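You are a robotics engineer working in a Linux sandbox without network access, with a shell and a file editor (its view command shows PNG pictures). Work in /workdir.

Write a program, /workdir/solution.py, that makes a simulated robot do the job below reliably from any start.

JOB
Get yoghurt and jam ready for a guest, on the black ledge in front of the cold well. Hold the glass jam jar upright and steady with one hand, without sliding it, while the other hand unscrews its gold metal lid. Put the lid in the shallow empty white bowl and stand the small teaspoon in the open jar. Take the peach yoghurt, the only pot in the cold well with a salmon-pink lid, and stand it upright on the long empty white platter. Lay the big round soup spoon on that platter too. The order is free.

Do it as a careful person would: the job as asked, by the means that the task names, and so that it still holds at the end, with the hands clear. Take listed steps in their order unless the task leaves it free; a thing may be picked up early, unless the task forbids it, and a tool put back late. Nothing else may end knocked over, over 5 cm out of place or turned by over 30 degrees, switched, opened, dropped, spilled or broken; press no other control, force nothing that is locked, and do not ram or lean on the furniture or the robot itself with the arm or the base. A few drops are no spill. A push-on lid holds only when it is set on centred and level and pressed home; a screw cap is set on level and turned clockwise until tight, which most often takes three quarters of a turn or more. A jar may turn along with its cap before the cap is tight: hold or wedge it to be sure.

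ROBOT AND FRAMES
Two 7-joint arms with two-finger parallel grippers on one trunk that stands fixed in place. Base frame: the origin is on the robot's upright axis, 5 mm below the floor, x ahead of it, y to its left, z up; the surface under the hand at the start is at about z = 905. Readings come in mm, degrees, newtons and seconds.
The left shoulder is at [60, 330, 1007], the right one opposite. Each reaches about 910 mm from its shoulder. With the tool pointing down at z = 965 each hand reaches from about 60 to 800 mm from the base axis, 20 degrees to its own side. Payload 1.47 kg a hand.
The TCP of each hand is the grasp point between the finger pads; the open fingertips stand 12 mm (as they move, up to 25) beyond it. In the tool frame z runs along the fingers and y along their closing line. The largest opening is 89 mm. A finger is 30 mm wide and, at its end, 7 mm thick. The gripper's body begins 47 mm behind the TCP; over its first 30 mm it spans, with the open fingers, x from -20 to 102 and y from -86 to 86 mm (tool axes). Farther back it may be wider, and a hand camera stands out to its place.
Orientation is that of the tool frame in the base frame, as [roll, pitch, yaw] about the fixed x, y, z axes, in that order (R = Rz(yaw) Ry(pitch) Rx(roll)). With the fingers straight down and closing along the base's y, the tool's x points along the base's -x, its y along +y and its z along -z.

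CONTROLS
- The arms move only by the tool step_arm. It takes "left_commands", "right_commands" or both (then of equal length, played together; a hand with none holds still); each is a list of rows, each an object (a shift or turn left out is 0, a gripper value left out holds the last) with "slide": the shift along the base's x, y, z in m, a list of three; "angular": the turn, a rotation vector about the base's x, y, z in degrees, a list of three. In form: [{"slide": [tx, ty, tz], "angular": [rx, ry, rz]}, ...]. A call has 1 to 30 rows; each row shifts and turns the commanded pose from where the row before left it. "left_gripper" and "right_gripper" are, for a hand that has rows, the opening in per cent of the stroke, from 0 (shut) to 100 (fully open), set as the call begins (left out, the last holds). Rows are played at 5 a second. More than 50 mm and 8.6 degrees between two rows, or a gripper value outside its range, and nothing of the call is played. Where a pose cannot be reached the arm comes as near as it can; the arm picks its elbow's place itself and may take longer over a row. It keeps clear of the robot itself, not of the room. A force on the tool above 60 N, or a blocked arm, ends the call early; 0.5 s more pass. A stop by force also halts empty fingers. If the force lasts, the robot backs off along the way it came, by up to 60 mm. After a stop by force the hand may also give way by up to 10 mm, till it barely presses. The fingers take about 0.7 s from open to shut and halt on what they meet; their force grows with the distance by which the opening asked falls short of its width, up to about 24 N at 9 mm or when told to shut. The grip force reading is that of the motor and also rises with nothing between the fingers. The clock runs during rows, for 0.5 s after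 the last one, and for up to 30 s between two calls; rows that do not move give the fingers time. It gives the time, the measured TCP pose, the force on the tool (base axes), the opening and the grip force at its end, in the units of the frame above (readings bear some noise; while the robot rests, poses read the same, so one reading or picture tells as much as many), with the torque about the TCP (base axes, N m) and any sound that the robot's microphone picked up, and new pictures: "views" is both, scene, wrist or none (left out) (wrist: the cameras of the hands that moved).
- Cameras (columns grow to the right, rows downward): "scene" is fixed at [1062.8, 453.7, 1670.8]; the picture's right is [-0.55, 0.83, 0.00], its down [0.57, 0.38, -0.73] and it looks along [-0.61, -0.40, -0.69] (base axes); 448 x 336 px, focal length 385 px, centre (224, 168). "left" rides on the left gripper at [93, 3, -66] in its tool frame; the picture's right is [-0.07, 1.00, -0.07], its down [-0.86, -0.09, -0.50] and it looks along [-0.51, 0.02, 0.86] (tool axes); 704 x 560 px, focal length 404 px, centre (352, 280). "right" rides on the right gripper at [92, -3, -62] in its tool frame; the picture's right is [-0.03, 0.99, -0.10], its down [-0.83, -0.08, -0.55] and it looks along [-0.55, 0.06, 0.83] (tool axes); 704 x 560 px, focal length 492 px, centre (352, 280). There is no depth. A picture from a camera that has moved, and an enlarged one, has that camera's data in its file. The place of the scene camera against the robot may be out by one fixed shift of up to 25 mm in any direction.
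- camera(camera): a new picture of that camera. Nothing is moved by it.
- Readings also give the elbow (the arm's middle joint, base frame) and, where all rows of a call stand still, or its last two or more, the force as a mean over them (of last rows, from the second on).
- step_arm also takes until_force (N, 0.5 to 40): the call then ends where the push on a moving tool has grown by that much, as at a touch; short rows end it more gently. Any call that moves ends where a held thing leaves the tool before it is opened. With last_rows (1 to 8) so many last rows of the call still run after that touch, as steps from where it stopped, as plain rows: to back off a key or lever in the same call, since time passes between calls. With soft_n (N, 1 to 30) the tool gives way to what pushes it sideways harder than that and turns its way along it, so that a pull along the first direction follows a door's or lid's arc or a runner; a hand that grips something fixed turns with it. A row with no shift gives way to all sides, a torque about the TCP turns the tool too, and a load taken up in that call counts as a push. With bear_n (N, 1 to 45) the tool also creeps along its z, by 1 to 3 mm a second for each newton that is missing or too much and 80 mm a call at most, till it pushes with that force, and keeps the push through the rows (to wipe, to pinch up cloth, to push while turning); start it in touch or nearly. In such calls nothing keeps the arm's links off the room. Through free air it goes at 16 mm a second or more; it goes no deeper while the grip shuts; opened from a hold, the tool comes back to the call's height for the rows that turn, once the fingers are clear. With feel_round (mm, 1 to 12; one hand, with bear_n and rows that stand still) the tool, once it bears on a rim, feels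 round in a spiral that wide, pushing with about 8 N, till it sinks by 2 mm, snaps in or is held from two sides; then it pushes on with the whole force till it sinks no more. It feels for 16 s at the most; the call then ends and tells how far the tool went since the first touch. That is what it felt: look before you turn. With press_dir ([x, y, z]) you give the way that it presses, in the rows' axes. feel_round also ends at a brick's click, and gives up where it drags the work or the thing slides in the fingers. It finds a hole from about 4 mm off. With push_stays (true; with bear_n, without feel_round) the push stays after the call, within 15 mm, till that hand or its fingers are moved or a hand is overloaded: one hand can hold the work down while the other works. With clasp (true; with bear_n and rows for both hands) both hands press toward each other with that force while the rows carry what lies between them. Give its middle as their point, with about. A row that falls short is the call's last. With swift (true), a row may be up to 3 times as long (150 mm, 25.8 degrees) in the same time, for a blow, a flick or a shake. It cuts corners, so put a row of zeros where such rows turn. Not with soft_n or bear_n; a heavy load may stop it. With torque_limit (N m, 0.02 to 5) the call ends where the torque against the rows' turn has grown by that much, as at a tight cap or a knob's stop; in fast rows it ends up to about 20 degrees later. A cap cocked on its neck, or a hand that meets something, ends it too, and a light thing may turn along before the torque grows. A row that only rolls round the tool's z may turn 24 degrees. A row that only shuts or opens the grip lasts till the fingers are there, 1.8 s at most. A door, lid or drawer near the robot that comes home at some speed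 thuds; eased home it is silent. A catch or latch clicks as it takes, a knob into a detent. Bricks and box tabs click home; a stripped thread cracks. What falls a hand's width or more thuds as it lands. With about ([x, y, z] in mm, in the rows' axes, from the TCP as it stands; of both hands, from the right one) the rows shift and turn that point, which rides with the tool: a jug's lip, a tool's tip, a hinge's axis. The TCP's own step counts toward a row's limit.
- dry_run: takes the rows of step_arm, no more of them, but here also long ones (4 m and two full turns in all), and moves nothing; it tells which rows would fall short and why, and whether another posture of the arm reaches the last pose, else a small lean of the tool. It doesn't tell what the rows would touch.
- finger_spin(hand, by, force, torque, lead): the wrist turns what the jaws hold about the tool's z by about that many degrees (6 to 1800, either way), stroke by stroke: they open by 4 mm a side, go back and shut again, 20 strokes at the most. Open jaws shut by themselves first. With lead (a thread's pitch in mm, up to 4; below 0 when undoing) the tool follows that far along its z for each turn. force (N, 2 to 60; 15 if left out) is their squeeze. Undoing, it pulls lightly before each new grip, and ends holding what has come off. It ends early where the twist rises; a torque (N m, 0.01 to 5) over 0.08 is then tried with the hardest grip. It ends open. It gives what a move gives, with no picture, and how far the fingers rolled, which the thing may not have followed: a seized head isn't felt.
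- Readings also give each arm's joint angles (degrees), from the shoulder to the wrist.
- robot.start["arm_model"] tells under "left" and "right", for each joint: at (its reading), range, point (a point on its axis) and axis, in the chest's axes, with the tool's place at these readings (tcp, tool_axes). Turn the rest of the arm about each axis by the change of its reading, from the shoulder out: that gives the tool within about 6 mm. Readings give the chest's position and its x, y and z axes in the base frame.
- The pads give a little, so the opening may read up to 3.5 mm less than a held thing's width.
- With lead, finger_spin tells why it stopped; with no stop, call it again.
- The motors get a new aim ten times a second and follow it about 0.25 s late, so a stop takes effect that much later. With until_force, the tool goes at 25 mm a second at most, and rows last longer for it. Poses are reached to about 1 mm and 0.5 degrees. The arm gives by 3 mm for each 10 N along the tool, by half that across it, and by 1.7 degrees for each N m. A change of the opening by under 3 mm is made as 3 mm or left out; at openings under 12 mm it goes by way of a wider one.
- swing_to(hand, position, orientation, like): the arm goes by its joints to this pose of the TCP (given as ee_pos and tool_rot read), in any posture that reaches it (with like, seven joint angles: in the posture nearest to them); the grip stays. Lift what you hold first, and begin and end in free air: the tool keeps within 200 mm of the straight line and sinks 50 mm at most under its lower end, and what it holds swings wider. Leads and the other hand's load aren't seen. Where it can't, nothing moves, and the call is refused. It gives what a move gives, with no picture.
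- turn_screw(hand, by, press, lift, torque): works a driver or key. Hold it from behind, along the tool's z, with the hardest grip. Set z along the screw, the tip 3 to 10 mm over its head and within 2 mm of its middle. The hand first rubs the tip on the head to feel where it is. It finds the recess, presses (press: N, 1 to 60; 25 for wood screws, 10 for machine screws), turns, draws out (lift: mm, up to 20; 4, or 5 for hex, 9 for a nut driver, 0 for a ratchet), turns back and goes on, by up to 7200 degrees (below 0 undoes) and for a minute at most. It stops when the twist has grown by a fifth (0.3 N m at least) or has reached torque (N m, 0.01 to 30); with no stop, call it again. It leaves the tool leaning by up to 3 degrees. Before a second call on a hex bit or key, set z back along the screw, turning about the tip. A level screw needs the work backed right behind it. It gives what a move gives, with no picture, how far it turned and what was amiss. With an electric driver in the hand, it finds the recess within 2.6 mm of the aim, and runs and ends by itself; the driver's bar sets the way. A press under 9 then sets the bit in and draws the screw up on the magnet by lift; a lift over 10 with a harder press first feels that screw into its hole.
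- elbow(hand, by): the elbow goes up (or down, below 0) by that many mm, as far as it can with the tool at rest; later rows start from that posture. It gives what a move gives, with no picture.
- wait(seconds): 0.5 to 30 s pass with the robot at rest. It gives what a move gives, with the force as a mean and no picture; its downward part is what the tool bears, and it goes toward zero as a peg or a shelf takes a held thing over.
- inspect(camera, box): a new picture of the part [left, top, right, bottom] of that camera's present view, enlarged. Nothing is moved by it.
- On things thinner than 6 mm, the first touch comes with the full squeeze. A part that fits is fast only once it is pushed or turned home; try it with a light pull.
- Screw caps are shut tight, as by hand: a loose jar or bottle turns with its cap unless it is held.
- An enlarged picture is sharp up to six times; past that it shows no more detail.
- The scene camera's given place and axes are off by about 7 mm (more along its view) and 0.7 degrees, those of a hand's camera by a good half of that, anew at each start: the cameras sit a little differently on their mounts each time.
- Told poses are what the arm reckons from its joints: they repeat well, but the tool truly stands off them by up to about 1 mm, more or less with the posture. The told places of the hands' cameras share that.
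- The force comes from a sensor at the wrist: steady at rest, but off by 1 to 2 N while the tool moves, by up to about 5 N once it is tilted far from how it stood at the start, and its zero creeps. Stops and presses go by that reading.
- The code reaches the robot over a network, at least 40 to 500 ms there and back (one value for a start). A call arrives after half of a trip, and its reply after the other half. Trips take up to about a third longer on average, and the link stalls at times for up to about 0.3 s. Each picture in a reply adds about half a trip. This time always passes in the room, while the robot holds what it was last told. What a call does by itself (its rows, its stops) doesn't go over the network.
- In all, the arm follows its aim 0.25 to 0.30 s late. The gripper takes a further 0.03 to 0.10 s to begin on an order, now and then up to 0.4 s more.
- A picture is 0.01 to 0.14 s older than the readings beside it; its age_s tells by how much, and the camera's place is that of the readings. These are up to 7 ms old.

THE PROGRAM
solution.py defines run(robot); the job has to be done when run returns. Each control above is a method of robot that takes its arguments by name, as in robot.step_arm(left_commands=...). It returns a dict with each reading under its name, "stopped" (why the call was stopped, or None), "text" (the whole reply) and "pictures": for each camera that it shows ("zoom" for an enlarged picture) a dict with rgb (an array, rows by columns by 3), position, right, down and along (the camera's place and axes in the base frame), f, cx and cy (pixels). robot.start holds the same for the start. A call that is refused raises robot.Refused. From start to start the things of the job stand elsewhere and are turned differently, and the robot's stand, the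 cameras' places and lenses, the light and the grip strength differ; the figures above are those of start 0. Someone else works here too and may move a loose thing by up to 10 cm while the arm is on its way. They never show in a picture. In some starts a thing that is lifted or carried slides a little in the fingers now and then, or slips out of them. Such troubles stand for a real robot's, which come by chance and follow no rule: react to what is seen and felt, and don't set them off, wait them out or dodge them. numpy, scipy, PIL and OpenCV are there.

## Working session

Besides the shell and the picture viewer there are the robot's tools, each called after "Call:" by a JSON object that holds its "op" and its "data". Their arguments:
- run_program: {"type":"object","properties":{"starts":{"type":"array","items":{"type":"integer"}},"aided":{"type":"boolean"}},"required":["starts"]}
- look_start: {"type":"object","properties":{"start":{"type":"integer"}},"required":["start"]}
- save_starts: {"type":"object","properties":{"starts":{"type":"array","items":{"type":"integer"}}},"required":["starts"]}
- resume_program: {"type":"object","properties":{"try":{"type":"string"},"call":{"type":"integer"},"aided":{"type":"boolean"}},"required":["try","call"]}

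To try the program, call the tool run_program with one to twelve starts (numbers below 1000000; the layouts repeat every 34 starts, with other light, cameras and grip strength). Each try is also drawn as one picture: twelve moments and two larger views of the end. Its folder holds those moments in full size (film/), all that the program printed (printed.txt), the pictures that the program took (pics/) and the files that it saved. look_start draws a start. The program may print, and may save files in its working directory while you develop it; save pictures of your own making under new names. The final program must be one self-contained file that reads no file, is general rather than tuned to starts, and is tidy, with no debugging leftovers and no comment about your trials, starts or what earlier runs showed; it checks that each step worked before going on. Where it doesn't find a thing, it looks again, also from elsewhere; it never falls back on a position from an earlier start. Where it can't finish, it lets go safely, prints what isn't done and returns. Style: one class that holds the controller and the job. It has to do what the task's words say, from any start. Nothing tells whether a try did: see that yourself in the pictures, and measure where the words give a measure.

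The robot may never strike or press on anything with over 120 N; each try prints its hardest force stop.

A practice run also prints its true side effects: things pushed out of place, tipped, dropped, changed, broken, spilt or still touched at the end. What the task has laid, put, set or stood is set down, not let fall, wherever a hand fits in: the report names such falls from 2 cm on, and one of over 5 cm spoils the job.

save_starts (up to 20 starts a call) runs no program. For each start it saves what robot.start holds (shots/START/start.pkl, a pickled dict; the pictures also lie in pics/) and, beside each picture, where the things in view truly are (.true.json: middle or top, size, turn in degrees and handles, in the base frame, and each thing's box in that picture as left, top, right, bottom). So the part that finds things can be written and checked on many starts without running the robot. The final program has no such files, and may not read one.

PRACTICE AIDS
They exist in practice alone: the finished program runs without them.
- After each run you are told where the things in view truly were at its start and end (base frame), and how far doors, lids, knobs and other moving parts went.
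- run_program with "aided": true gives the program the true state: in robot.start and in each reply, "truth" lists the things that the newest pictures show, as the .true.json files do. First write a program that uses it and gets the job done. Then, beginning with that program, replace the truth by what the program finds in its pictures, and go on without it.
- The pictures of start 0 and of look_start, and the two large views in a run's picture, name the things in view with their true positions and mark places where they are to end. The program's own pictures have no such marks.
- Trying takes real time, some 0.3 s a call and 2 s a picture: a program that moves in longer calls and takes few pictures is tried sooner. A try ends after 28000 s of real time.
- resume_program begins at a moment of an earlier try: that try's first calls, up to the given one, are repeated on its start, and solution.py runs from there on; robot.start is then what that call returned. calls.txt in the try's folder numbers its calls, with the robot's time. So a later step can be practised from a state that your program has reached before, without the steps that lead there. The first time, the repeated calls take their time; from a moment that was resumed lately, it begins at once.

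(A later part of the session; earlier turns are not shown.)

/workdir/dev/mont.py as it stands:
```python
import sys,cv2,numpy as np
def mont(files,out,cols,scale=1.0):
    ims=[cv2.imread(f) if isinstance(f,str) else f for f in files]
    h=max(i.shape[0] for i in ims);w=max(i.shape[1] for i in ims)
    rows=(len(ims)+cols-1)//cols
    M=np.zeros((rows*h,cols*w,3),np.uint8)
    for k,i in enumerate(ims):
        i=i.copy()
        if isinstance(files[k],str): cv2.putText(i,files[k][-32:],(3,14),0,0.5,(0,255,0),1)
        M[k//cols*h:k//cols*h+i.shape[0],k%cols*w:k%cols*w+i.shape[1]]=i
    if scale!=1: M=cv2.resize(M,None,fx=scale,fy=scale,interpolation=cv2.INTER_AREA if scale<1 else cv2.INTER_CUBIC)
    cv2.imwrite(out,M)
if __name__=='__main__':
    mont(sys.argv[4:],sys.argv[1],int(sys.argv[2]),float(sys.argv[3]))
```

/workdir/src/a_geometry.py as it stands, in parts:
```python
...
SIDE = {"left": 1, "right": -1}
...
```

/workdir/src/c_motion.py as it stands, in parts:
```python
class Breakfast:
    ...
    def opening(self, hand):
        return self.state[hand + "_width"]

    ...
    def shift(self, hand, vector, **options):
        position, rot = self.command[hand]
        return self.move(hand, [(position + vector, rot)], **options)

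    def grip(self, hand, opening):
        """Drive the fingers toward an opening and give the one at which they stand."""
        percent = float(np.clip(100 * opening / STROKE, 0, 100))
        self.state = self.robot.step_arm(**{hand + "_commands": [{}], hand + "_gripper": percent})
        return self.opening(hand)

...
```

```bash
cd /workdir && cat src/d_job.py; cat dev/trace.py dev/build.sh dev/lab.py
```

```text
    def view(self, hand, picture):
        """A hand's picture, its camera corrected and the robot's own parts masked out."""
        view = make_view(picture, hand)
        view["pose"] = corrected(view["told"], self.mount_error[hand])
        position, rot = self.pose(hand)
        balls = self.tool_balls(hand)
        balls = balls[balls[:, 2] > -70]
        hide_balls(view, position + balls[:, :3] @ rot.T, balls[:, 3] + 7)
        other = OTHER[hand]
        centres, radii = arm_balls(self.arms[other], self.joints(other), self.tool_balls(other))
        hide_balls(view, centres[0], radii + 5)
        return view

    def snapshot(self, hand):
        self.state = self.robot.wait(seconds=0.5)
        return self.view(hand, self.robot.camera(camera=hand)["pictures"][hand])

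    def look(self, hand, point, distance, heading, lean):
        """A list with the view of a point from about that direction; empty if the arm can't get there."""
        for more_lean, nearer in ((0, 0), (12, 0), (24, 30)):
            pose = self.view_pose(hand, point, distance - nearer, heading, lean + more_lean)
            if self.hand_gap([pose], STROKE) > 25 and self.travel(hand, self.posture(hand, [pose])[0]):
                return [self.snapshot(hand)]
        return []

    # ------------------------------------------------------------------------ where things are

    def sweep(self):
        """Views of the whole ledge and of the well."""
        stops = {"left": [(450, 90, -10, 22), (740, 170, -30, 45), (450, 310, -25, 30), (450, 520, 30, 22)],
                 "right": [(450, -110, 10, 22), (740, -200, 30, 45), (740, -340, -15, 35), (450, -330, 25, 30),
                           (450, -540, -30, 22)]}
        views = []
        for hand in SIDE:
            for x, y, heading, lean in stops[hand]:
                views += self.look(hand, np.array([x, y, self.table - 80 * (x > 700)]), 400, heading, lean)
            self.park(hand)
        return views

    def survey(self):
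        views = [self.view(hand, self.robot.start["pictures"][hand]) for hand in SIDE]
        self.park("right")
        views += self.sweep()
        self.mount_error, self.table, shared = calibrate(views, self.table)
        for view in views:
            view["pose"] = corrected(view["told"], self.mount_error[view["hand"]])
        log("CAL", self.table, shared, self.mount_error)
        self.find_counter(views)
        for name in ("platter", "bowl", "soup spoon", "teaspoon"):
            self.note(name, self.find(name, views, self.table))
        self.note_shut_jar(self.find("lid", views, self.table + 92))
        self.find_pots(views)

    def find_counter(self, views):
        grid = plane((200, -600), (1000, 600), self.table, 2)
        field = edge_field(views, "light", grid, True)
        heading, rear = best_line(field, grid, np.arange(-15, 15, 0.25), 480, 720)
        front = -best_line(field, grid, [heading + 180], 240 - rear, 340 - rear)[1]
        behind = grid @ toward(heading) > rear
        well_end = best_line(field * behind, grid, [heading + 90], -560, -200)[1]
        self.room = {
            "ledge": Block(toward(heading)[:2] * (front + rear) / 2, heading, ((rear - front) / 2, 2000), 0, self.table),
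            "counter": Block((toward(heading) * (rear + 400) + toward(heading + 90) * (well_end - 800))[:2],
                             heading, (400, 800), 0, self.table + 20),
            "well": Block(toward(heading)[:2] * (rear + 400), heading, (400, 2000), 0, self.table - 45)}
        log("COUNTER", heading, front, rear, well_end)

    def find(self, name, views, z, near=None):
        """A thing's best place on the ledge in these views, or None."""
        def allowed(points):
            inside = plan_distance(self.room["ledge"], points) < 15
            if name == "teaspoon" and "soup spoon" in self.room:
                inside &= plan_distance(self.room["soup spoon"], points) > 0
            return inside

        low, high = ((200, -720), (720, 720)) if near is None else (near[:2] - 130, near[:2] + 130)
        places = search(views, SHAPES[name], z, low, high, allowed)
        log("FIND", name, [(p.foot.round(1).tolist(), round(p.yaw), round(p.score, 2)) for p in places])
        return places[0] if places and places[0].score > 0.55 else None

    def note(self, name, place):
        if place is None:
            raise RuntimeError(f"the {name} is not to be seen")
        long, wide, corner, height = np.array(BULK[name]) * place.scale
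        self.places[name] = place
        self.room[name] = Block(place.foot[:2], place.yaw, (long / 2, wide / 2), corner, place.foot[2] + height)
        log("NOTE", name, place.foot.round(1), round(place.yaw, 1), round(place.scale, 3), round(place.score, 2))

    def note_shut_jar(self, lid):
        self.note("lid", lid)
        self.note("jar", lid._replace(foot=at(lid.foot, self.table)))

    def find_pots(self, views):
        pots = search(views, SHAPES["pot"], self.table - 130, (550, -600), (1100, 600), count=12)
        pots = [pot for pot in pots if pot.score > 0.45]
        hues = np.nan_to_num([lid_hue(views, pot) for pot in pots], nan=180)
        log("POTS", [(p.foot.round().tolist(), round(p.score, 2), round(h)) for p, h in zip(pots, hues)])
        self.note("pot", pots.pop(np.abs(hues - 13).argmin()))
        for number, pot in enumerate(pots):
            self.room[f"other pot {number}"] = disc(pot.foot, 35.5 * pot.scale, pot.foot[2] + 66)

    def confirm(self, name, view):
        """The thing's place as a close view shows it, or None if it is not where it was."""
        old = self.places[name]
        new = refine([view], SHAPES[name], old)
        log("CONFIRM", name, (new.foot - old.foot).round(1), round(new.yaw - old.yaw, 1), round(new.score, 2))
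        return new if new.score > 0.4 and np.linalg.norm(new.foot - old.foot) < 6 else None

    def relocate(self, name, hand):
        old = self.places[name]
        heading = self.bearing(hand, old.foot)
        views = self.look(hand, old.foot, 380, heading - 25, 20) + self.look(hand, old.foot, 360, heading + 25, 40)
        if name == "pot" and old.foot[2] < self.table - 50:
            self.find_pots(views)
        elif name == "lid" and old.foot[2] > self.table + 50:
            self.note_shut_jar(self.find(name, views, old.foot[2], old.foot))
        else:
            self.note(name, self.find(name, views, self.table, old.foot))

    # ------------------------------------------------------------------------ taking and setting down

    def hands_for(self, *points):
        """The hands, first the one that has the shorter way to the farthest of these points."""
        return sorted(SIDE, key=lambda hand: max(
            np.linalg.norm(point[:2] - self.arms[hand]["point"][1, :2]) for point in points))

    def approach(self, hand, name, grasps, opening):
        """Hover over the best of the grasps (pose, worth), look again, and give that grasp, corrected."""
        self.park(OTHER[hand])
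        for _ in range(3):
            options = []
            for pose, worth in sorted(grasps(self.places[name]), key=lambda grasp: -grasp[1]):
                if options and worth + 30 < max(option[0] for option in options):
                    break
                hover = pose[0] - 70 * pose[1][:, 2], pose[1]
                joints, merit = self.posture(hand, [hover, pose, (pose[0] + 100 * UP, pose[1])])
                if joints is not None:
                    options.append((merit + worth, joints, pose))
            if not options:
                raise RuntimeError(f"the {hand} hand has no way to the {name}")
            merit, joints, (position, rot) = max(options, key=lambda option: option[0])
            log("GRASP", name, hand, merit, position.round(1), heading_of(rot[:, 0]), np.degrees(np.arcsin(rot[2, 0])))
            self.grip(hand, STROKE)
            if not self.travel(hand, joints):
                raise RuntimeError(f"the {hand} hand didn't get to the {name}")
            old, new = self.places[name], self.confirm(name, self.snapshot(hand))
            if new is not None:
                self.note(name, new)
                self.grip(hand, opening)
                twist = turn((new.yaw - old.yaw) * UP * bool(SHAPES[name].period))
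                return new.foot + twist @ (position - old.foot), twist @ rot
            self.relocate(name, hand)
        raise RuntimeError(f"the {name} doesn't stay put")

    def reach_in(self, hand, pose, short=0.0):
        """Advance along the fingers until they are short of the pose by that much."""
        position, rot = pose
        self.move(hand, [(position - 55 * rot[:, 2], rot)], step=10)
        if not self.move(hand, [(position - short * rot[:, 2], rot)], step=5, settle=1, until_force=5):
            raise RuntimeError(f"the {hand} hand met something on its way in")

    def close_on(self, hand, name, least, most):
        width = self.grip(hand, 0)
        if not least < width < most:
            raise RuntimeError(f"the {hand} hand missed the {name}")

    def take_up(self, hand, name):
        """From now on the thing rides with the hand."""
        place, (position, rot) = self.places[name], self.pose(hand)
        balls = load_balls(name) * place.scale
        balls[:, :3] = (place.foot + balls[:, :3] @ turn(place.yaw * UP).T - position) @ rot
        self.load[hand] = balls
        self.held = Held(name, hand, rot.T @ (place.foot - position), rot.T @ turn(place.yaw * UP), self.opening(hand))
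        del self.room[name]

    def check_hold(self):
        name, hand, width = self.held.name, self.held.hand, self.held.width
        if self.opening(hand) < 0.5 * width:
            self.places[name] = self.places[name]._replace(foot=at(self.held_place().foot, self.table))
            self.load[hand] = self.held = None
            raise RuntimeError(f"the {name} slipped out of the {hand} hand")

    def held_place(self):
        position, rot = self.pose(self.held.hand)
        return self.places[self.held.name]._replace(foot=position + rot @ self.held.foot,
                                                    yaw=heading_of(rot @ self.held.axes[:, 0]))

    def pose_for(self, foot, axes):
        """The tool pose that gives the held thing this foot and these axes."""
        rot = axes @ self.held.axes.T
        return foot - rot @ self.held.foot, rot

    def carry_way(self, goal, long_way):
        """Up, across and over the goal, as low as the room allows."""
        hand = self.held.hand
        (p0, r0), (p1, r1) = self.command[hand], goal
        yaw = wrap(heading_of(r1[:, 1]) - heading_of(r0[:, 1]))
        yaw -= 360 * np.sign(yaw) * long_way
        tilt = turn_between(r0, turn(-yaw * UP) @ r1)
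        across = [(at(p0 + (p1 - p0) * k, 0), turn(k * yaw * UP) @ turn(k * tilt) @ r0) for k in np.linspace(0, 1, 5)]
        balls = self.tool_balls(hand)
        centres = np.array([p + balls[:, :3] @ r.T for p, r in [across[0], *subdivide(across[0], across[1:], 20, 10)]])
        z = max(p0[2], p1[2])
        while self.room_gap(centres + z * UP, balls[:, 3]).min() < 22:
            z += 6
        return [(p + z * UP, r) for p, r in across]

    def carry(self, goals):
        """Carry the held thing over the best of the goals (pose, worth); gives its index, or None."""
        hand = self.held.hand
        options = []
        for (index, (goal, worth)), long_way in product(enumerate(goals), (False, True)):
            yaw = abs(wrap(heading_of(goal[1][:, 1]) - heading_of(self.command[hand][1][:, 1])))
            worth -= (360 - yaw if long_way else yaw) / 30
            if (long_way and yaw < 70) or (options and worth + 30 < max(option[0] for option in options)):
                continue
            way = self.carry_way(goal, long_way)
            comfort = self.track(hand, self.joints(hand), [self.command[hand], *way, goal])[1][0]
            if comfort > 0:
                options.append((worth + comfort, index, way))
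        for merit, index, way in sorted(options, key=lambda option: -option[0])[:8]:
            if self.in_reach(hand, [*way, goals[index][0]]):
                log("CARRY", merit, index, len(options), way[0][0].round(), way[-1][0].round(), np.degrees(self.track(hand, self.joints(hand), [self.command[hand], *way])[0]).round())
                arrived = self.move(hand, way[:1], step=8)
                self.check_hold()
                arrived = arrived and self.move(hand, way[1:], step=25, angle=7, settle=1)
                self.check_hold()
                if not arrived:
                    raise RuntimeError(f"the {self.held.name} was stopped on its way")
                return index
        return None

    def set_down(self, pose, wider):
        """Lower the held thing until it rests, let go and back away along the fingers."""
        hand, name = self.held.hand, self.held.name
        position, rot = pose
        self.snapshot(hand)
        self.move(hand, [(at(position, self.command[hand][0][2]), rot)], step=15)
        if self.move(hand, [(position + 8 * UP, rot)], step=5, until_force=4):
            self.move(hand, [(position - 6 * UP, rot)], step=1, until_force=2.5)
        self.check_hold()
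        log("SETDOWN", name, self.pose(hand)[0] - position)
        place = self.held_place()
        self.grip(hand, self.opening(hand) + wider)
        self.load[hand] = self.held = None
        self.note(name, place)
        self.shift(hand, -70 * rot[:, 2], step=10)
        self.snapshot(hand)

    # ------------------------------------------------------------------------ the job

    def take_spoon(self, hand, name, spots, headings):
        def grasps(place):
            poses = [(at(place.foot + spot * place.scale * toward(place.yaw), self.table + fingertip(28) + 0.5),
                      aim(place.yaw + heading)) for spot, heading in product(spots, headings)]
            gaps = [self.hand_gap([pose], 28, (name, "ledge")) for pose in poses]
            return [(pose, 3 * min(gap, 8)) for pose, gap in zip(poses, gaps) if gap > 1]

        position, rot = self.approach(hand, name, grasps, 28)
        self.reach_in(hand, (position, rot), short=4)
        if name == "teaspoon":
            self.move(hand, [(position - 6 * UP, rot)], step=0.7, until_force=3)
            log("TOUCH", self.pose(hand)[0][2] - self.table)
        self.close_on(hand, name, 2.5, 15)
        self.take_up(hand, name)

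    def platter_spot(self, along, across):
        """A spot on the platter's floor: along counts toward the robot's right, across toward the robot."""
        platter = self.places["platter"]
        length, width = toward(platter.yaw), toward(platter.yaw + 90)
        shoulder = self.arms["right"]["point"][1] - platter.foot
        return at(platter.foot + along * length * np.sign(length @ shoulder) + across * width * np.sign(width @ shoulder),
                  self.table + 7)

    def serve_soup_spoon(self):
        if self.held is None:
            hand = self.hands_for(self.places["soup spoon"].foot, self.platter_spot(-35, 0))[0]
            self.take_spoon(hand, "soup spoon", (8, -10, -30), (0, 180))
        yaw = self.places["platter"].yaw
        goals = [(self.pose_for(self.platter_spot(-35, 20), turn((yaw + flip) * UP)), 0) for flip in (0, 180)]
        index = self.carry(goals)
        self.set_down(goals[index][0], 20)

    def plan_jar(self):
        """Which hand holds the jar, its pose and posture, and the other hand's over the lid."""
        jar, lid = self.places["jar"].foot, self.places["lid"].foot
        options = []
        for holder, heading in product(SIDE, range(-180, 180, 15)):
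            turner = OTHER[holder]
            if abs(wrap(heading - self.bearing(holder, jar))) > 110:
                continue
            hold = jar + 56 * UP - 6 * toward(heading), aim(heading, 80)
            outside = hold[0] - 75 * hold[1][:, 2], hold[1]
            above = outside[0] + 70 * UP, hold[1]
            gap = self.hand_gap(subdivide(above, [outside, hold], 15, 90), STROKE, ("jar", "lid", "ledge"))
            if gap < 5:
                continue
            joints, merit = self.posture(holder, [above, outside, hold])
            if joints is None:
                continue
            on_lid = lid + (fingertip(61) + 3) * UP
            strokes = [(on_lid + 45 * UP, aim(heading)), *((on_lid, aim(heading + k)) for k in (0, -40, 40))]
            top_joints, top_merit = self.posture(turner, strokes)
            if top_joints is None:
                continue
            mine, my_radii = arm_balls(self.arms[holder], self.track(holder, joints, [above, outside, hold])[0], np.zeros((0, 4)))
            theirs, their_radii = arm_balls(self.arms[turner], self.track(turner, top_joints, strokes[:2])[0], np.zeros((0, 4)))
            apart = (cdist(mine[0], theirs[0]) - my_radii[:, None] - their_radii).min()
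            if apart > 30:
                worth = merit + top_merit + min(gap, 25) + 0.2 * min(apart, 120) + 25 * (turner == "right")
                options.append((worth, holder, heading, joints, top_joints))
        if not options:
            raise RuntimeError("there is no way to hold the jar")
        log("JARPLAN", [(round(o[0]), o[1], o[2]) for o in options])
        return max(options, key=lambda option: option[0])[1:]

    def open_jar(self):
        for hand in SIDE:
            self.grip(hand, STROKE)
            self.park(hand)
        holder, heading, joints, top_joints = self.plan_jar()
        turner = OTHER[holder]
        if not (self.travel(holder, joints) and self.shift(holder, -70 * UP, step=5, until_force=5)
                and self.travel(turner, top_joints)):
            raise RuntimeError("the hands didn't get to the jar")
        views = [self.snapshot(turner), self.snapshot(holder)]
        self.confirm("lid", views[1])
        lid = self.confirm("lid", views[0])
        if lid is None:
            self.shift(holder, 70 * UP)
            self.park(holder)
            self.relocate("lid", turner)
            raise RuntimeError("the jar was moved")
        lid = self.places["lid"]
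        self.reach_in(holder, (self.places["jar"].foot + 56 * UP - 6 * toward(heading), aim(heading, 80)))
        self.close_on(holder, "jar", 62, 80)
        self.move(turner, [(lid.foot + (fingertip(61) + 3) * UP, aim(heading))], step=5, until_force=5)
        self.roll(turner, -40)
        for _ in range(10):
            self.close_on(turner, "lid", 54, 68)
            position, rot = self.command[turner]
            self.move(turner, [(position, turn(8 * UP) @ rot)], angle=2)
            self.move(turner, [(position + 0.7 * UP, turn(80 * UP) @ rot)], angle=8, settle=2)
            if self.lid_comes_off(turner):
                break
            self.grip(turner, self.opening(turner) + 14)
            self.roll(turner, -80)
        else:
            raise RuntimeError("the lid doesn't come off")
        position = self.pose(turner)[0]
        self.places["lid"] = lid._replace(foot=position - (fingertip(61) + 3) * UP)
        self.take_up(turner, "lid")
        self.move(turner, [(position + 22 * UP, self.command[turner][1])], step=4)
        self.grip(holder, STROKE)
        self.shift(holder, -75 * self.command[holder][1][:, 2], step=10)
        self.shift(holder, 70 * UP)
        self.park(holder)

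    def roll(self, hand, angle):
        position, rot = self.command[hand]
        self.move(hand, [(position, turn(angle * UP) @ rot)])

    def lid_comes_off(self, hand):
        position, rot = self.command[hand]
        for rise in (3.5, 7):
            self.move(hand, [(position + rise * UP, rot)], step=1.2, settle=3)
            if self.force(hand)[2] < -2.2:
                self.move(hand, [(position, rot)], step=2)
                return False
        return True

    def serve_lid(self):
        floor = at(self.places["bowl"].foot, self.table + 12)
        goals = [(self.pose_for(floor, turn(yaw * UP)), 0) for yaw in range(0, 360, 30)]
        self.set_down(goals[self.carry(goals)][0], 6)

    def serve_teaspoon(self):
        jar = self.places["jar"]
        if self.held is None:
            hand = self.hands_for(self.places["teaspoon"].foot, jar.foot)[0]
            self.park(OTHER[hand])
            for view in self.look(hand, jar.foot + 100 * UP, 250, self.bearing(hand, jar.foot), 28):
                self.confirm("jar", view)
            self.take_spoon(hand, "teaspoon", (-54,), (180,))
        goals = []
        for heading in range(0, 360, 15):
            axes = turn(heading * UP) @ turn([0, -78, 0]) @ turn(180 * UP)
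            tip = jar.foot + 4 * UP - 15 * toward(heading)
            pose = self.pose_for(tip - axes @ [70, 0, 13], axes)
            gap = self.hand_gap([pose, (pose[0] - 70 * pose[1][:, 2], pose[1])], 50, ("jar",))
            if gap > 10:
                goals.append((pose, 0))
        index = self.carry(goals)
        self.robot.camera(camera="scene")
        self.set_down(goals[index][0], 40)
        self.room["teaspoon"] = disc(jar.foot, 45, self.table + 145)

    def take_pot(self, hand):
        def grasps(place):
            result = []
            for heading, lean, aside in product(range(-180, 180, 5), (0, 10, 20, 30), (0, -3, -6)):
                if abs(wrap(heading - self.bearing(hand, place.foot))) > 100:
                    continue
                rot = aim(heading, lean)
                pose = place.foot + 66 * UP + 6 * rot[:, 2] + aside * toward(heading), rot
                way = [(pose[0] - back * rot[:, 2], rot) for back in (0, 5, 15, 30)]
                gap = self.hand_gap(way, STROKE, ("pot", "well"))
                if gap > 0:
                    result.append((pose, 6 * min(gap, 7) - 0.5 * lean + 1.5 * aside))
            return sorted(result, key=lambda grasp: -grasp[1])[:60]

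        pose = self.approach(hand, "pot", grasps, STROKE)
        log("GAP", self.hand_gap([pose], STROKE, ("pot", "well")))
        self.reach_in(hand, pose)
        self.snapshot(hand)
        self.close_on(hand, "pot", 50, 80)
        self.take_up(hand, "pot")
        self.shift(hand, 75 * UP, step=5)
        self.snapshot(hand)

    def serve_yoghurt(self):
        if self.held is None:
            self.take_pot(self.hands_for(self.places["pot"].foot)[0])
        goals = [(self.pose_for(self.platter_spot(92, -12), turn(yaw * UP)), 0) for yaw in range(0, 360, 15)]
        self.set_down(goals[self.carry(goals)][0], 30)

    def run(self):
        self.held = None
        self.survey()
        for step in (self.serve_soup_spoon, self.open_jar, self.serve_lid, self.serve_teaspoon, self.serve_yoghurt):
            try:
                step()
            except Exception:
                log("TROUBLE", traceback.format_exc()[-400:])
                for camera in ("scene", "left", "right"):
                    self.robot.camera(camera=camera)
                return
        for hand in SIDE:
            self.park(hand)


# ---- development wrapper
import builtins, json, time as _time, traceback
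def log(*a):
    with open('log.txt','a') as f: builtins.print(*a,file=f)
NAMES={'apricot jam jar':'jar','lid':'lid','teaspoon':'tea','peach yoghurt pot':'pot','spare platter':'platter','soup spoon':'soup','spare bowl':'bowl'}
class Trace:
    def __init__(s,r):
        s.r=r;s.start=r.start;s.Refused=r.Refused;s.n=0;s.T={};s.note(r.start)
    def note(s,t):
        for x in t.get('truth') or []:
            if x['name'] in NAMES and 'centre' in x:
                k=NAMES[x['name']];o=s.T.get(k)
                if o is None or np.abs(np.subtract(o['centre'],x['centre'])).max()>1.5 or abs(o['tilt']-x['tilt'])>1 or abs(o['yaw']-x['yaw'])>2:
                    log('      TRUE',k,[int(v) for v in x['centre']],x['yaw'],x['tilt'],x['foot_top_z'],x.get('handles',''));s.T[k]=x
    def __getattr__(s,name):
        def call(**k):
            try: t=getattr(s.r,name)(**k)
            except s.r.Refused as e:
                log('REFUSED',name,str(e)[:300]);raise
            s.n+=1
            h=k.get('hand') or ('left' if 'left_commands' in k else 'right')
            extra=[l[:200] for l in t['text'].split('\n') if not l.startswith(('left_','right_','time_s','chest','left joints','right joints','taken'))]
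            opt={a:b for a,b in k.items() if not a.endswith('commands') and a not in('hand','position','orientation','like')}
            who='/'.join(f.name for f in traceback.extract_stack()[-4:-1])
            if h+'_ee_pos' in t:
                log(s.n,who,h[0],len(k.get(h+'_commands',[])),opt or '','t',t['time_s'],t[h+'_ee_pos'],[round(v) for v in t[h+'_tool_rot']],'F',t[h+'_force'],'w',t[h+'_width'],t[h+'_grasp_force'],'q',[round(v) for v in t[h+'_joint angles']],('off %d'%np.abs(np.subtract(k['like'],t[h+'_joint angles'])).max()) if 'like' in k else '',t['stopped'] or '',extra or '')
            else: log(s.n,who,name,opt or '',extra or '')
            s.note(t)
            return t
        return call
def run(robot):
    t=Trace(robot);c=_time.process_time()
    Breakfast(t).run()
    log('cpu',_time.process_time()-c)
cd /workdir; cat src/a_geometry.py src/b_vision.py src/bb_shapes.py src/c_motion.py src/d_job.py dev/trace.py > solution.py; python3 -c "import solution"
import sys,glob,json,re,os,time,pickle
sys.path.insert(0,'/workdir/dev')
for f in sorted(glob.glob('/workdir/src/[ab]*.py')): exec(compile(open(f).read(),f,'exec'))
from vis import loadpic
from mont import mont
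np.set_printoptions(suppress=True,precision=1,linewidth=200)
def truth(d):
    s=int(re.search(r'start(\d+)',d).group(1))%34;T={}
    N={'apricot jam jar':'jar','lid':'lid','teaspoon':'tea','peach yoghurt pot':'pot','spare platter':'platter','soup spoon':'soup','spare bowl':'bowl'}
    for c in ('scene','left','right'):
        for t in json.load(open(f'/workdir/shots/{s}/pics/000_{c}.true.json'))['things']:
            if 'centre' in t and t['name'] in N: T[N[t['name']]]=t
    return T
def loadviews(d,n=11):
    V=[]
    for f in sorted(glob.glob(d+'/pics/*.png'),key=lambda f:(int(os.path.basename(f).split('_')[0]),f)):
        if 'scene' in f: continue
        v=make_view(loadpic(f),'left' if 'left' in f else 'right');v['file']=f
        A=np.array([[0,1,0],[-.85,0,-.527],[-.527,0,.85]]).T
        R=v['told'][1]@A.T;p=v['told'][0]-R@[92,0,-64]
        b=hand_balls(89);b=b[b[:,0]<50]
        hide_balls(v,p+b[:,:3]@R.T,b[:,3]+12)
        V.append(v)
        if len(V)==n: break
    return V
def calibrated(d):
    V=loadviews(d)
    if not os.path.exists(d+'/cal.pkl'):
        pickle.dump(calibrate(V,902),open(d+'/cal.pkl','wb'))
    e,z,n=pickle.load(open(d+'/cal.pkl','rb'))
    for v in V: v['pose']=corrected(v['told'],e[v['hand']])
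    return V,e,n,z
def show(a,lo=None,hi=None):
    a=np.nan_to_num(a)
    if lo is not None: a=(a-lo)/(hi-lo)*255
    a=np.clip(a,0,255).astype(np.uint8)
    return np.ascontiguousarray(np.dstack([a]*3) if a.ndim==2 else a[...,::-1])
```

```bash
cd /workdir && ls runs; d=$(ls -d runs/* | tail -1); ls $d $d/pics $d/film; grep -v -e swing -e snapshot -e in_reach -e lid_comes -e roll/ $d/log.txt | cut -c1-260; cat $d/calls.txt | tail -15 | cut -c1-200
```

```text
003_start0
004_start0
005_start0
006_start39
006_start42
006_start61
007_start6
runs/007_start6:
calls.txt
film
film.png
log.txt
pics
printed.txt
solution.py

runs/007_start6/film:
00_0s.png
01_9s.png
02_21s.png
03_27s.png
04_34s.png
05_39s.png
06_51s.png
07_65s.png
08_70s.png
09_77s.png
10_84s.png
11_85s.png

runs/007_start6/pics:
000_left.json
000_left.png
000_right.json
000_right.png
000_scene.json
000_scene.png
006_left.json
006_left.png
010_left.json
010_left.png
013_left.json
013_left.png
017_left.json
017_left.png
023_right.json
023_right.png
027_right.json
027_right.png
031_right.json
031_right.png
035_right.json
035_right.png
038_right.json
038_right.png
047_left.json
047_left.png
057_scene.json
057_scene.png
058_left.json
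058_left.png
059_right.json
059_right.png
      TRUE jar [389, -120, 951] -4.0 0 [899.0, 1002.0] 
      TRUE lid [389, -120, 1000] 78.0 0 [993.0, 1007.0] 
      TRUE tea [513, -144, 907] -16.0 0 [899.0, 914.0] [[494.0, -138.0, 906.0]]
      TRUE pot [778, -188, 802] -16.0 0 [769.0, 835.0] 
      TRUE platter [492, 245, 910] -88.0 0 [899.0, 920.0] 
      TRUE soup [355, 191, 909] -84.0 0 [899.0, 918.0] [[352.0, 216.0, 908.0]]
      TRUE bowl [512, -333, 924] 99.0 0 [899.0, 949.0] 
CAL 899.4223977083766 343 {'left': array([-1.96887539,  2.24671485,  3.30093882, -0.37378237, -0.11818581,
       -0.07404647]), 'right': array([-5.05346645, -3.9816128 , -2.1680627 , -0.26097124, -0.05750173,
       -0.32765263])}
COUNTER 2.25 328 614 -340
FIND platter [([491.6, 244.9, 898.8], 92, 0.99), ([490.2, 280.2, 898.3], 92, 0.59), ([492.7, 213.2, 898.2], 92, 0.5)]
NOTE platter [491.6 244.9 898.8] 92.1 1.009 0.99
FIND bowl [([511.0, -333.4, 898.3], 0, 0.99), ([445.8, 692.7, 899.3], 0, 0.32), ([473.0, -595.4, 899.1], 0, 0.21)]
NOTE bowl [ 511.  -333.4  898.3] 0.0 1.005 0.99
FIND soup spoon [([353.9, 194.8, 898.8], 276, 0.9), ([357.3, 58.8, 899.0], 87, 0.49), ([402.8, 352.2, 904.9], 94, 0.36)]
NOTE soup spoon [353.9 194.8 898.8] 276.1 1.043 0.9
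FIND teaspoon [([511.6, -144.1, 898.0], 344, 0.95), ([402.7, 334.7, 903.4], 91, 0.43), ([602.8, -167.6, 898.0], 167, 0.4)]
NOTE teaspoon [ 511.6 -144.1  898. ] 344.1 1.007 0.95
FIND lid [([388.3, -120.8, 991.1], 0, 0.82), ([597.7, 290.4, 990.4], 0, 0.3), ([589.1, 362.7, 990.2], 0, 0.24)]
NOTE lid [ 388.3 -120.8  991.1] -0.0 1.001 0.82
NOTE jar [ 388.3 -120.8  899.4] -0.0 1.001 0.82
POTS [([1003.0, -117.0, 768.0], 0.84, 180), ([927.0, -190.0, 768.0], 0.8, 37), ([852.0, -189.0, 770.0], 0.79, 36), ([779.0, -114.0, 769.0], 0.75, 34), ([929.0, -116.0, 768.0], 0.75, 36), ([778.0, -188.0, 770.0], 0.74, 7), ([854.0, -115.0, 769.0], 0.49, -21), (
NOTE pot [ 778.  -187.9  769.7] -0.0 1.019 0.74
GRASP soup spoon left 51.41045387607037 [354.8 186.5 924.7] -83.85668283148854 0.0
33 take_spoon/approach/grip l 1 {'left_gripper': 100.0} t 64.5 [269.8, 560.1, 1185.3] [-180, -10, 45] F [0.1, 0.3, -0.3] w 88.8 0.1 q [-46, -36, -1, 115, 0, 90, -2]   
CONFIRM soup spoon [-0.1  0.1 -0. ] 0.1 0.87
NOTE soup spoon [353.8 194.9 898.8] 276.2 1.043 0.87
38 take_spoon/approach/grip l 1 {'left_gripper': 31.46067415730337} t 71.9 [354.7, 187.2, 995.0] [180, 0, -84] F [0.2, 0.0, -0.1] w 27.6 0.1 q [27, -29, -1, 139, 0, 70, -58]   
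39 take_spoon/reach_in/move l 2  t 74.0 [355.1, 186.2, 980.2] [180, 0, -84] F [0.4, -0.1, -0.3] w 27.6 0.1 q [27, -28, -1, 141, 0, 67, -58]   
40 take_spoon/reach_in/move l 12 {'until_force': 5} t 77.2 [354.9, 186.3, 929.1] [180, 0, -84] F [0.3, -0.2, -0.2] w 27.6 0.1 q [27, -25, -1, 148, 0, 58, -58]   
41 take_spoon/close_on/grip l 1 {'left_gripper': 0.0} t 78.5 [354.9, 186.3, 929.2] [180, 0, -84] F [0.4, -0.2, -0.1] w 7.6 27.9 q [27, -25, -1, 148, 0, 58, -58]   
CARRY 28.86015387804164 1 2 [355. 187. 979.] [471. 270. 979.] [[ 22. -11. -13. 126.  -3.  65. -77.]]
43 serve_soup_spoon/carry/move l 7  t 81.0 [354.6, 186.4, 979.7] [180, 0, -84] F [0.1, 0.1, -0.8] w 7.6 28.2 q [27, -28, 0, 141, 0, 67, -58]   
      TRUE soup [354, 191, 959] -84.0 1 [950.0, 969.0] [[352.0, 216.0, 959.0]]
44 serve_soup_spoon/carry/move l 9  t 83.5 [470.9, 270.9, 979.6] [180, 0, -88] F [0.2, 0.2, -0.4] w 0.0 22.7 q [21, -11, -12, 126, -3, 65, -78]  stopped in row 9 (left hand): the held thing left the tool; the commanded pose is now the measured one ['stopped in
      TRUE soup [461, 285, 913] -92.0 13 [898.0, 928.0] [[461.0, 310.0, 913.0]]
TROUBLE File "solution.py", line 1120, in run
    step()
    ~~~~^^
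  File "solution.py", line 969, in serve_soup_spoon
    index = self.carry(goals)
  File "solution.py", line 915, in carry
    self.check_hold()
    ~~~~~~~~~~~~~~~^^
  File "solution.py", line 869, in check_hold
    raise RuntimeError(f"the {name} slipped out of the {hand} hand")
RuntimeError: the soup spoon slipped out of the left hand

45 <module>/run/run camera {'camera': 'scene'} 
46 <module>/run/run camera {'camera': 'left'} 
47 <module>/run/run camera {'camera': 'right'} 
cpu 14.583862536000002
33 64.5 s step_arm
34 67.1 s swing_to
35 68.8 s swing_to
36 70.1 s wait
37 70.4 s camera
38 71.9 s step_arm
39 74.0 s step_arm
40 77.2 s step_arm
41 78.5 s step_arm
42 78.8 s dry_run
43 81.0 s step_arm
44 83.5 s step_arm
45 83.8 s camera
46 84.2 s camera
47 84.6 s camera
```

```bash
cd /workdir && d=runs/007_start6; python3 dev/mont.py /tmp/m.png 2 1 $d/pics/047_left.png $d/pics/058_left.png
```

```text
(no output)
```

View /tmp/m.png

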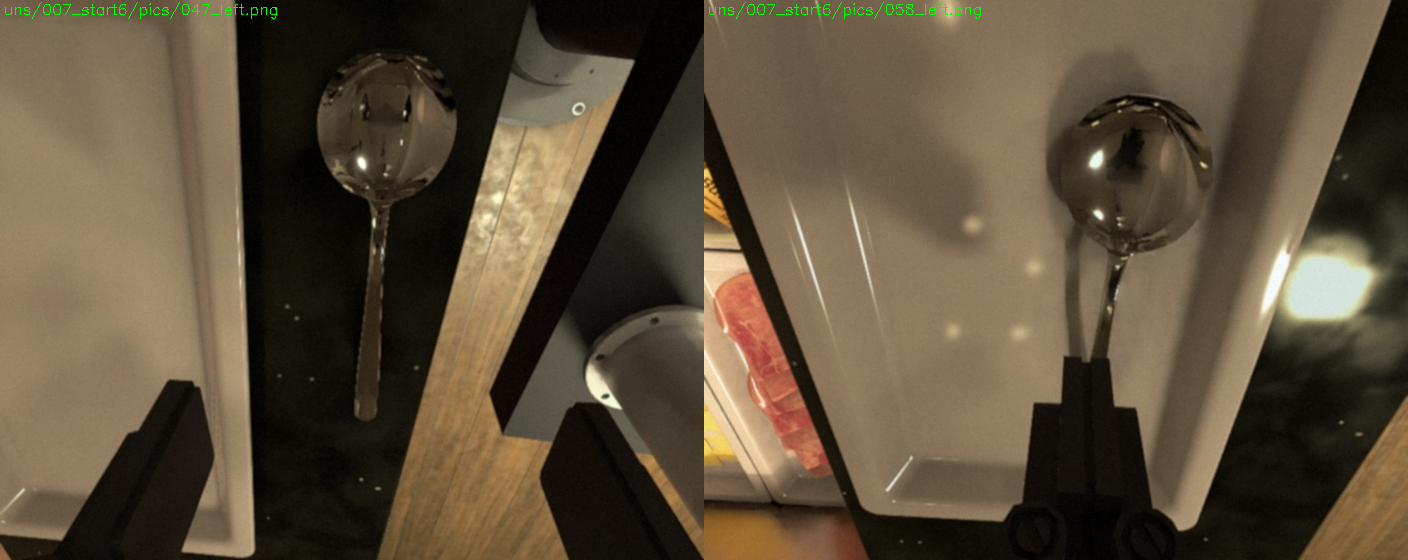

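```bash
cd /workdir && python3 - <<'E'
s=open('src/d_job.py').read()
s=s.replace("""                    self.robot.camera(camera=camera)
                return
""","""                    self.robot.camera(camera=camera)
                if self.held: return
                for hand in SIDE:
                    self.grip(hand, self.opening(hand) + 20)
                    self.shift(hand, -70 * self.command[hand][1][:, 2])
""")
open('src/d_job.py','w').write(s)
E
sh dev/build.sh
```

```text
(no output)
```

Call:
{"op": "run_program", "data": {"starts": [6,1,2], "aided": true}}

```text
start 6: the program ran to its end; ended at 262 s after 145 calls; force stops 0; side effects: none; picture: runs/008_start6/film.png
truly, at the start (base frame, mm): apricot jam jar middle [389.0, -120.0, 951.0], turned -4.0 degrees; lid middle [389.0, -120.0, 1000.0], turned 78.0 degrees; spare bowl top [512.0, -333.0, 905.0], turned 99.0 degrees; teaspoon middle [513.0, -144.0, 907.0], turned -16.0 degrees; jam top [389.0, -120.0, 903.0], turned -4.0 degrees; peach yoghurt pot middle [778.0, -188.0, 802.0], turned -16.0 degrees; spare platter middle [492.0, 245.0, 910.0], turned -88.0 degrees; soup spoon middle [355.0, 191.0, 909.0], turned -84.0 degrees; spare bowl middle [512.0, -333.0, 924.0], turned 99.0 degrees; fridge thermostat middle [327.0, -109.0, 790.0], turned to -25.0 degrees (shut -75.0, open 75.0); fridge switch middle [331.0, -23.0, 792.0], turned to 10.0 degrees (shut -10.0, open 10.0); kitchen scale tare button middle [621.0, -421.0, 919.0], slid to -0.0 (shut 0.0, open 2.0)
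truly, at the end (base frame, mm): apricot jam jar middle [389.0, -122.0, 951.0], turned -4.0 degrees; lid middle [511.0, -333.0, 912.0], turned -42.0 degrees; spare bowl top [511.0, -333.0, 905.0], turned 99.0 degrees; teaspoon middle [513.0, -144.0, 907.0], turned -16.0 degrees; jam top [389.0, -122.0, 903.0], turned -4.0 degrees; peach yoghurt pot middle [507.0, 155.0, 936.0], turned -16.0 degrees; spare platter middle [492.0, 245.0, 910.0], turned -88.0 degrees; soup spoon middle [372.0, 96.0, 909.0], turned -84.0 degrees; spare bowl middle [511.0, -333.0, 924.0], turned 99.0 degrees; cold well thermostat middle [308.0, 411.0, 790.0], turned to -25.0 degrees (shut -75.0, open 75.0)
truly, parts that move: fridge thermostat turns from -75 (shut) to 75 (open) degrees: -25 at the start, -25 to -25 on the way, -25 at the end; fridge switch turns from -10 (shut) to 10 (open) degrees: 10 at the start, 10 to 10 on the way, 10 at the end; kitchen scale tare button slides from 0 (shut) to 2 (open) mm: -0 at the start, -0 to -0 on the way, -0 at the end; glass cupboard drawer slides from 0 (shut) to 475 (open) mm: 0 at the start, 0 to 0 on the way, 0 at the end; cold well thermostat turns from -75 (shut) to 75 (open) degrees: -25 at the start, -25 to -25 on the way, -25 at the end
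solution.py:373: RuntimeWarning: invalid value encountered in divide
  unit = slope / np.hypot(np.abs(slope), FAINT_EDGE)

start 1: the program ran to its end; ended at 274 s after 153 calls; force stops 0; side effects: yoghurt is still touched; yoghurt/foil is still touched; picture: runs/008_start1/film.png
truly, at the start (base frame, mm): apricot jam jar middle [368.0, 104.0, 946.0], turned -22.0 degrees; lid middle [368.0, 104.0, 995.0], turned 9.0 degrees; spare bowl top [441.0, -251.0, 901.0], turned -68.0 degrees; teaspoon middle [389.0, -67.0, 902.0], turned -146.0 degrees; jam top [368.0, 104.0, 899.0], turned -22.0 degrees; peach yoghurt pot middle [734.0, -216.0, 798.0], turned -14.0 degrees; spare platter middle [420.0, 366.0, 905.0], turned -86.0 degrees; soup spoon middle [293.0, 319.0, 904.0], turned -88.0 degrees; spare bowl middle [441.0, -251.0, 920.0], turned -68.0 degrees; fridge switch middle [281.0, -69.0, 787.0], turned to 10.0 degrees (shut -10.0, open 10.0); fridge thermostat middle [280.0, -155.0, 785.0], turned to -25.0 degrees (shut -75.0, open 75.0); foil lid middle [605.0, 14.0, 822.0], its own corners [[577.0, 8.0, 824.0], [616.0, -13.0, 831.0], [633.0, 21.0, 821.0], [594.0, 40.0, 814.0]], 100% lying open; cream cheese portion middle [605.0, 12.0, 814.0], turned -26.0 degrees; foil lid middle [621.0, 58.0, 826.0], its own corners [[597.0, 55.0, 811.0], [614.0, 40.0, 850.0], [646.0, 61.0, 841.0], [628.0, 75.0, 804.0]], 64% lying open; foil lid middle [634.0, 19.0, 823.0], its own corners [[625.0, 4.0, 845.0], [645.0, 43.0, 839.0], [644.0, 35.0, 801.0], [624.0, -3.0, 808.0]], 21% lying open; cream cheese portion middle [625.0, 52.0, 822.0], turned -39.0 degrees
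truly, at the end (base frame, mm): apricot jam jar middle [367.0, 105.0, 946.0], turned -21.0 degrees; lid middle [442.0, -250.0, 908.0], turned -110.0 degrees; jam top [367.0, 105.0, 899.0], turned -21.0 degrees; peach yoghurt pot middle [734.0, -217.0, 872.0], turned -14.0 degrees; spare platter middle [420.0, 366.0, 905.0], turned -86.0 degrees; soup spoon middle [398.0, 397.0, 908.0], turned -86.0 degrees; foil lid middle [734.0, -219.0, 905.0], its own corners [[703.0, -235.0, 905.0], [752.0, -247.0, 905.0], [765.0, -198.0, 905.0], [716.0, -186.0, 905.0]], 100% lying open; foil lid middle [810.0, -213.0, 831.0], its own corners [[843.0, -204.0, 831.0], [798.0, -180.0, 831.0], [774.0, -226.0, 831.0], [819.0, -250.0, 831.0]], 100% lying open; foil lid middle [733.0, -140.0, 831.0], its own corners [[757.0, -115.0, 831.0], [706.0, -118.0, 831.0], [708.0, -169.0, 831.0], [759.0, -167.0, 831.0]], 100% lying open; pineapple yoghurt pot middle [733.0, -142.0, 798.0], turned -178.0 degrees; pineapple yoghurt pot middle [808.0, -215.0, 798.0], turned 152.0 degrees; foil lid middle [809.0, -141.0, 831.0], its own corners [[831.0, -168.0, 831.0], [834.0, -117.0, 831.0], [783.0, -113.0, 831.0], [779.0, -165.0, 831.0]], 100% lying open; raspberry yoghurt pot middle [807.0, -141.0, 798.0], turned 86.0 degrees; foil lid middle [884.0, -211.0, 831.0], its own corners [[917.0, -200.0, 831.0], [869.0, -179.0, 831.0], [849.0, -226.0, 831.0], [896.0, -247.0, 831.0]], 100% lying open; yoghurt platter middle [844.0, -176.0, 771.0], turned 1.0 degrees; foil lid middle [879.0, -138.0, 831.0], its own corners [[876.0, -103.0, 831.0], [845.0, -144.0, 831.0], [886.0, -175.0, 831.0], [917.0, -134.0, 831.0]], 100% lying open
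truly, parts that move: fridge switch turns from -10 (shut) to 10 (open) degrees: 10 at the start, 10 to 10 on the way, 10 at the end; fridge thermostat turns from -75 (shut) to 75 (open) degrees: -25 at the start, -25 to -25 on the way, -25 at the end; kitchen scale tare button slides from 0 (shut) to 2 (open) mm: -0 at the start, -0 to -0 on the way, -0 at the end; cold well thermostat turns from -75 (shut) to 75 (open) degrees: -25 at the start, -25 to -25 on the way, -25 at the end
solution.py:373: RuntimeWarning: invalid value encountered in divide
  unit = slope / np.hypot(np.abs(slope), FAINT_EDGE)

start 2: the program ran to its end; ended at 183 s after 100 calls; force stops 1, the hardest at 77 N; side effects: jam/cap is still touched; picture: runs/008_start2/film.png
truly, at the start (base frame, mm): apricot jam jar middle [479.0, 2.0, 944.0], turned 108.0 degrees; lid middle [479.0, 2.0, 992.0], turned 142.0 degrees; spare bowl top [461.0, -328.0, 899.0], turned 14.0 degrees; teaspoon middle [325.0, -359.0, 900.0], turned 88.0 degrees; peach yoghurt pot middle [717.0, -197.0, 796.0], turned -16.0 degrees; spare platter middle [415.0, 366.0, 903.0], turned 105.0 degrees; soup spoon middle [323.0, 31.0, 902.0], turned -80.0 degrees; spare bowl middle [461.0, -328.0, 917.0], turned 14.0 degrees; fridge thermostat middle [267.0, -114.0, 783.0], turned to -25.0 degrees (shut -75.0, open 75.0); foil lid middle [599.0, 40.0, 820.0], its own corners [[570.0, 35.0, 822.0], [609.0, 11.0, 829.0], [627.0, 45.0, 818.0], [589.0, 66.0, 812.0]], 100% lying open; foil lid middle [617.0, 82.0, 824.0], its own corners [[593.0, 80.0, 809.0], [609.0, 65.0, 848.0], [642.0, 84.0, 839.0], [625.0, 99.0, 802.0]], 64% lying open; fridge switch middle [272.0, -29.0, 785.0], turned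 to 10.0 degrees (shut -10.0, open 10.0); foil lid middle [615.0, 112.0, 818.0], its own corners [[594.0, 131.0, 812.0], [601.0, 86.0, 809.0], [637.0, 94.0, 825.0], [628.0, 137.0, 827.0]], 100% lying open; cream cheese portion middle [620.0, 76.0, 820.0], turned -41.0 degrees; cream cheese portion middle [619.0, 113.0, 810.0], turned -79.0 degrees
truly, at the end (base frame, mm): apricot jam jar middle [479.0, 2.0, 944.0], turned 108.0 degrees; lid middle [457.0, -106.0, 1035.0], turned 21.0 degrees; spare bowl top [461.0, -328.0, 899.0], turned 14.0 degrees; teaspoon middle [325.0, -359.0, 900.0], turned 88.0 degrees; peach yoghurt pot middle [717.0, -197.0, 796.0], turned -16.0 degrees; spare platter middle [415.0, 366.0, 903.0], turned 105.0 degrees; soup spoon middle [387.0, 392.0, 906.0], turned -75.0 degrees; spare bowl middle [461.0, -328.0, 917.0], turned 14.0 degrees; foil lid middle [599.0, 40.0, 820.0], its own corners [[570.0, 35.0, 822.0], [609.0, 11.0, 829.0], [627.0, 45.0, 818.0], [589.0, 66.0, 812.0]], 100% lying open; cream cheese portion middle [635.0, 39.0, 821.0], turned 59.0 degrees; foil lid middle [649.0, 21.0, 814.0], its own corners [[628.0, 36.0, 802.0], [633.0, -1.0, 828.0], [671.0, 7.0, 827.0], [665.0, 42.0, 802.0]], 98% lying open; cream cheese portion middle [650.0, 17.0, 807.0], turned -80.0 degrees; foil lid middle [617.0, 82.0, 824.0], its own corners [[593.0, 80.0, 809.0], [609.0, 65.0, 848.0], [642.0, 84.0, 839.0], [625.0, 99.0, 802.0]], 64% lying open; cream cheese portion middle [620.0, 76.0, 820.0], turned -41.0 degrees; foil lid middle [719.0, -121.0, 829.0], its own corners [[745.0, -97.0, 829.0], [694.0, -97.0, 829.0], [693.0, -149.0, 829.0], [745.0, -149.0, 829.0]], 100% lying open; foil lid middle [621.0, 73.0, 804.0], its own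 corners [[593.0, 67.0, 804.0], [631.0, 49.0, 821.0], [649.0, 80.0, 805.0], [612.0, 96.0, 789.0]], 100% lying open
truly, parts that move: fridge thermostat turns from -75 (shut) to 75 (open) degrees: -25 at the start, -25 to -25 on the way, -25 at the end; fridge switch turns from -10 (shut) to 10 (open) degrees: 10 at the start, 10 to 10 on the way, 10 at the end; kitchen scale tare button slides from 0 (shut) to 2 (open) mm: -0 at the start, -0 to -0 on the way, -0 at the end
solution.py:373: RuntimeWarning: invalid value encountered in divide
  unit = slope / np.hypot(np.abs(slope), FAINT_EDGE)
```

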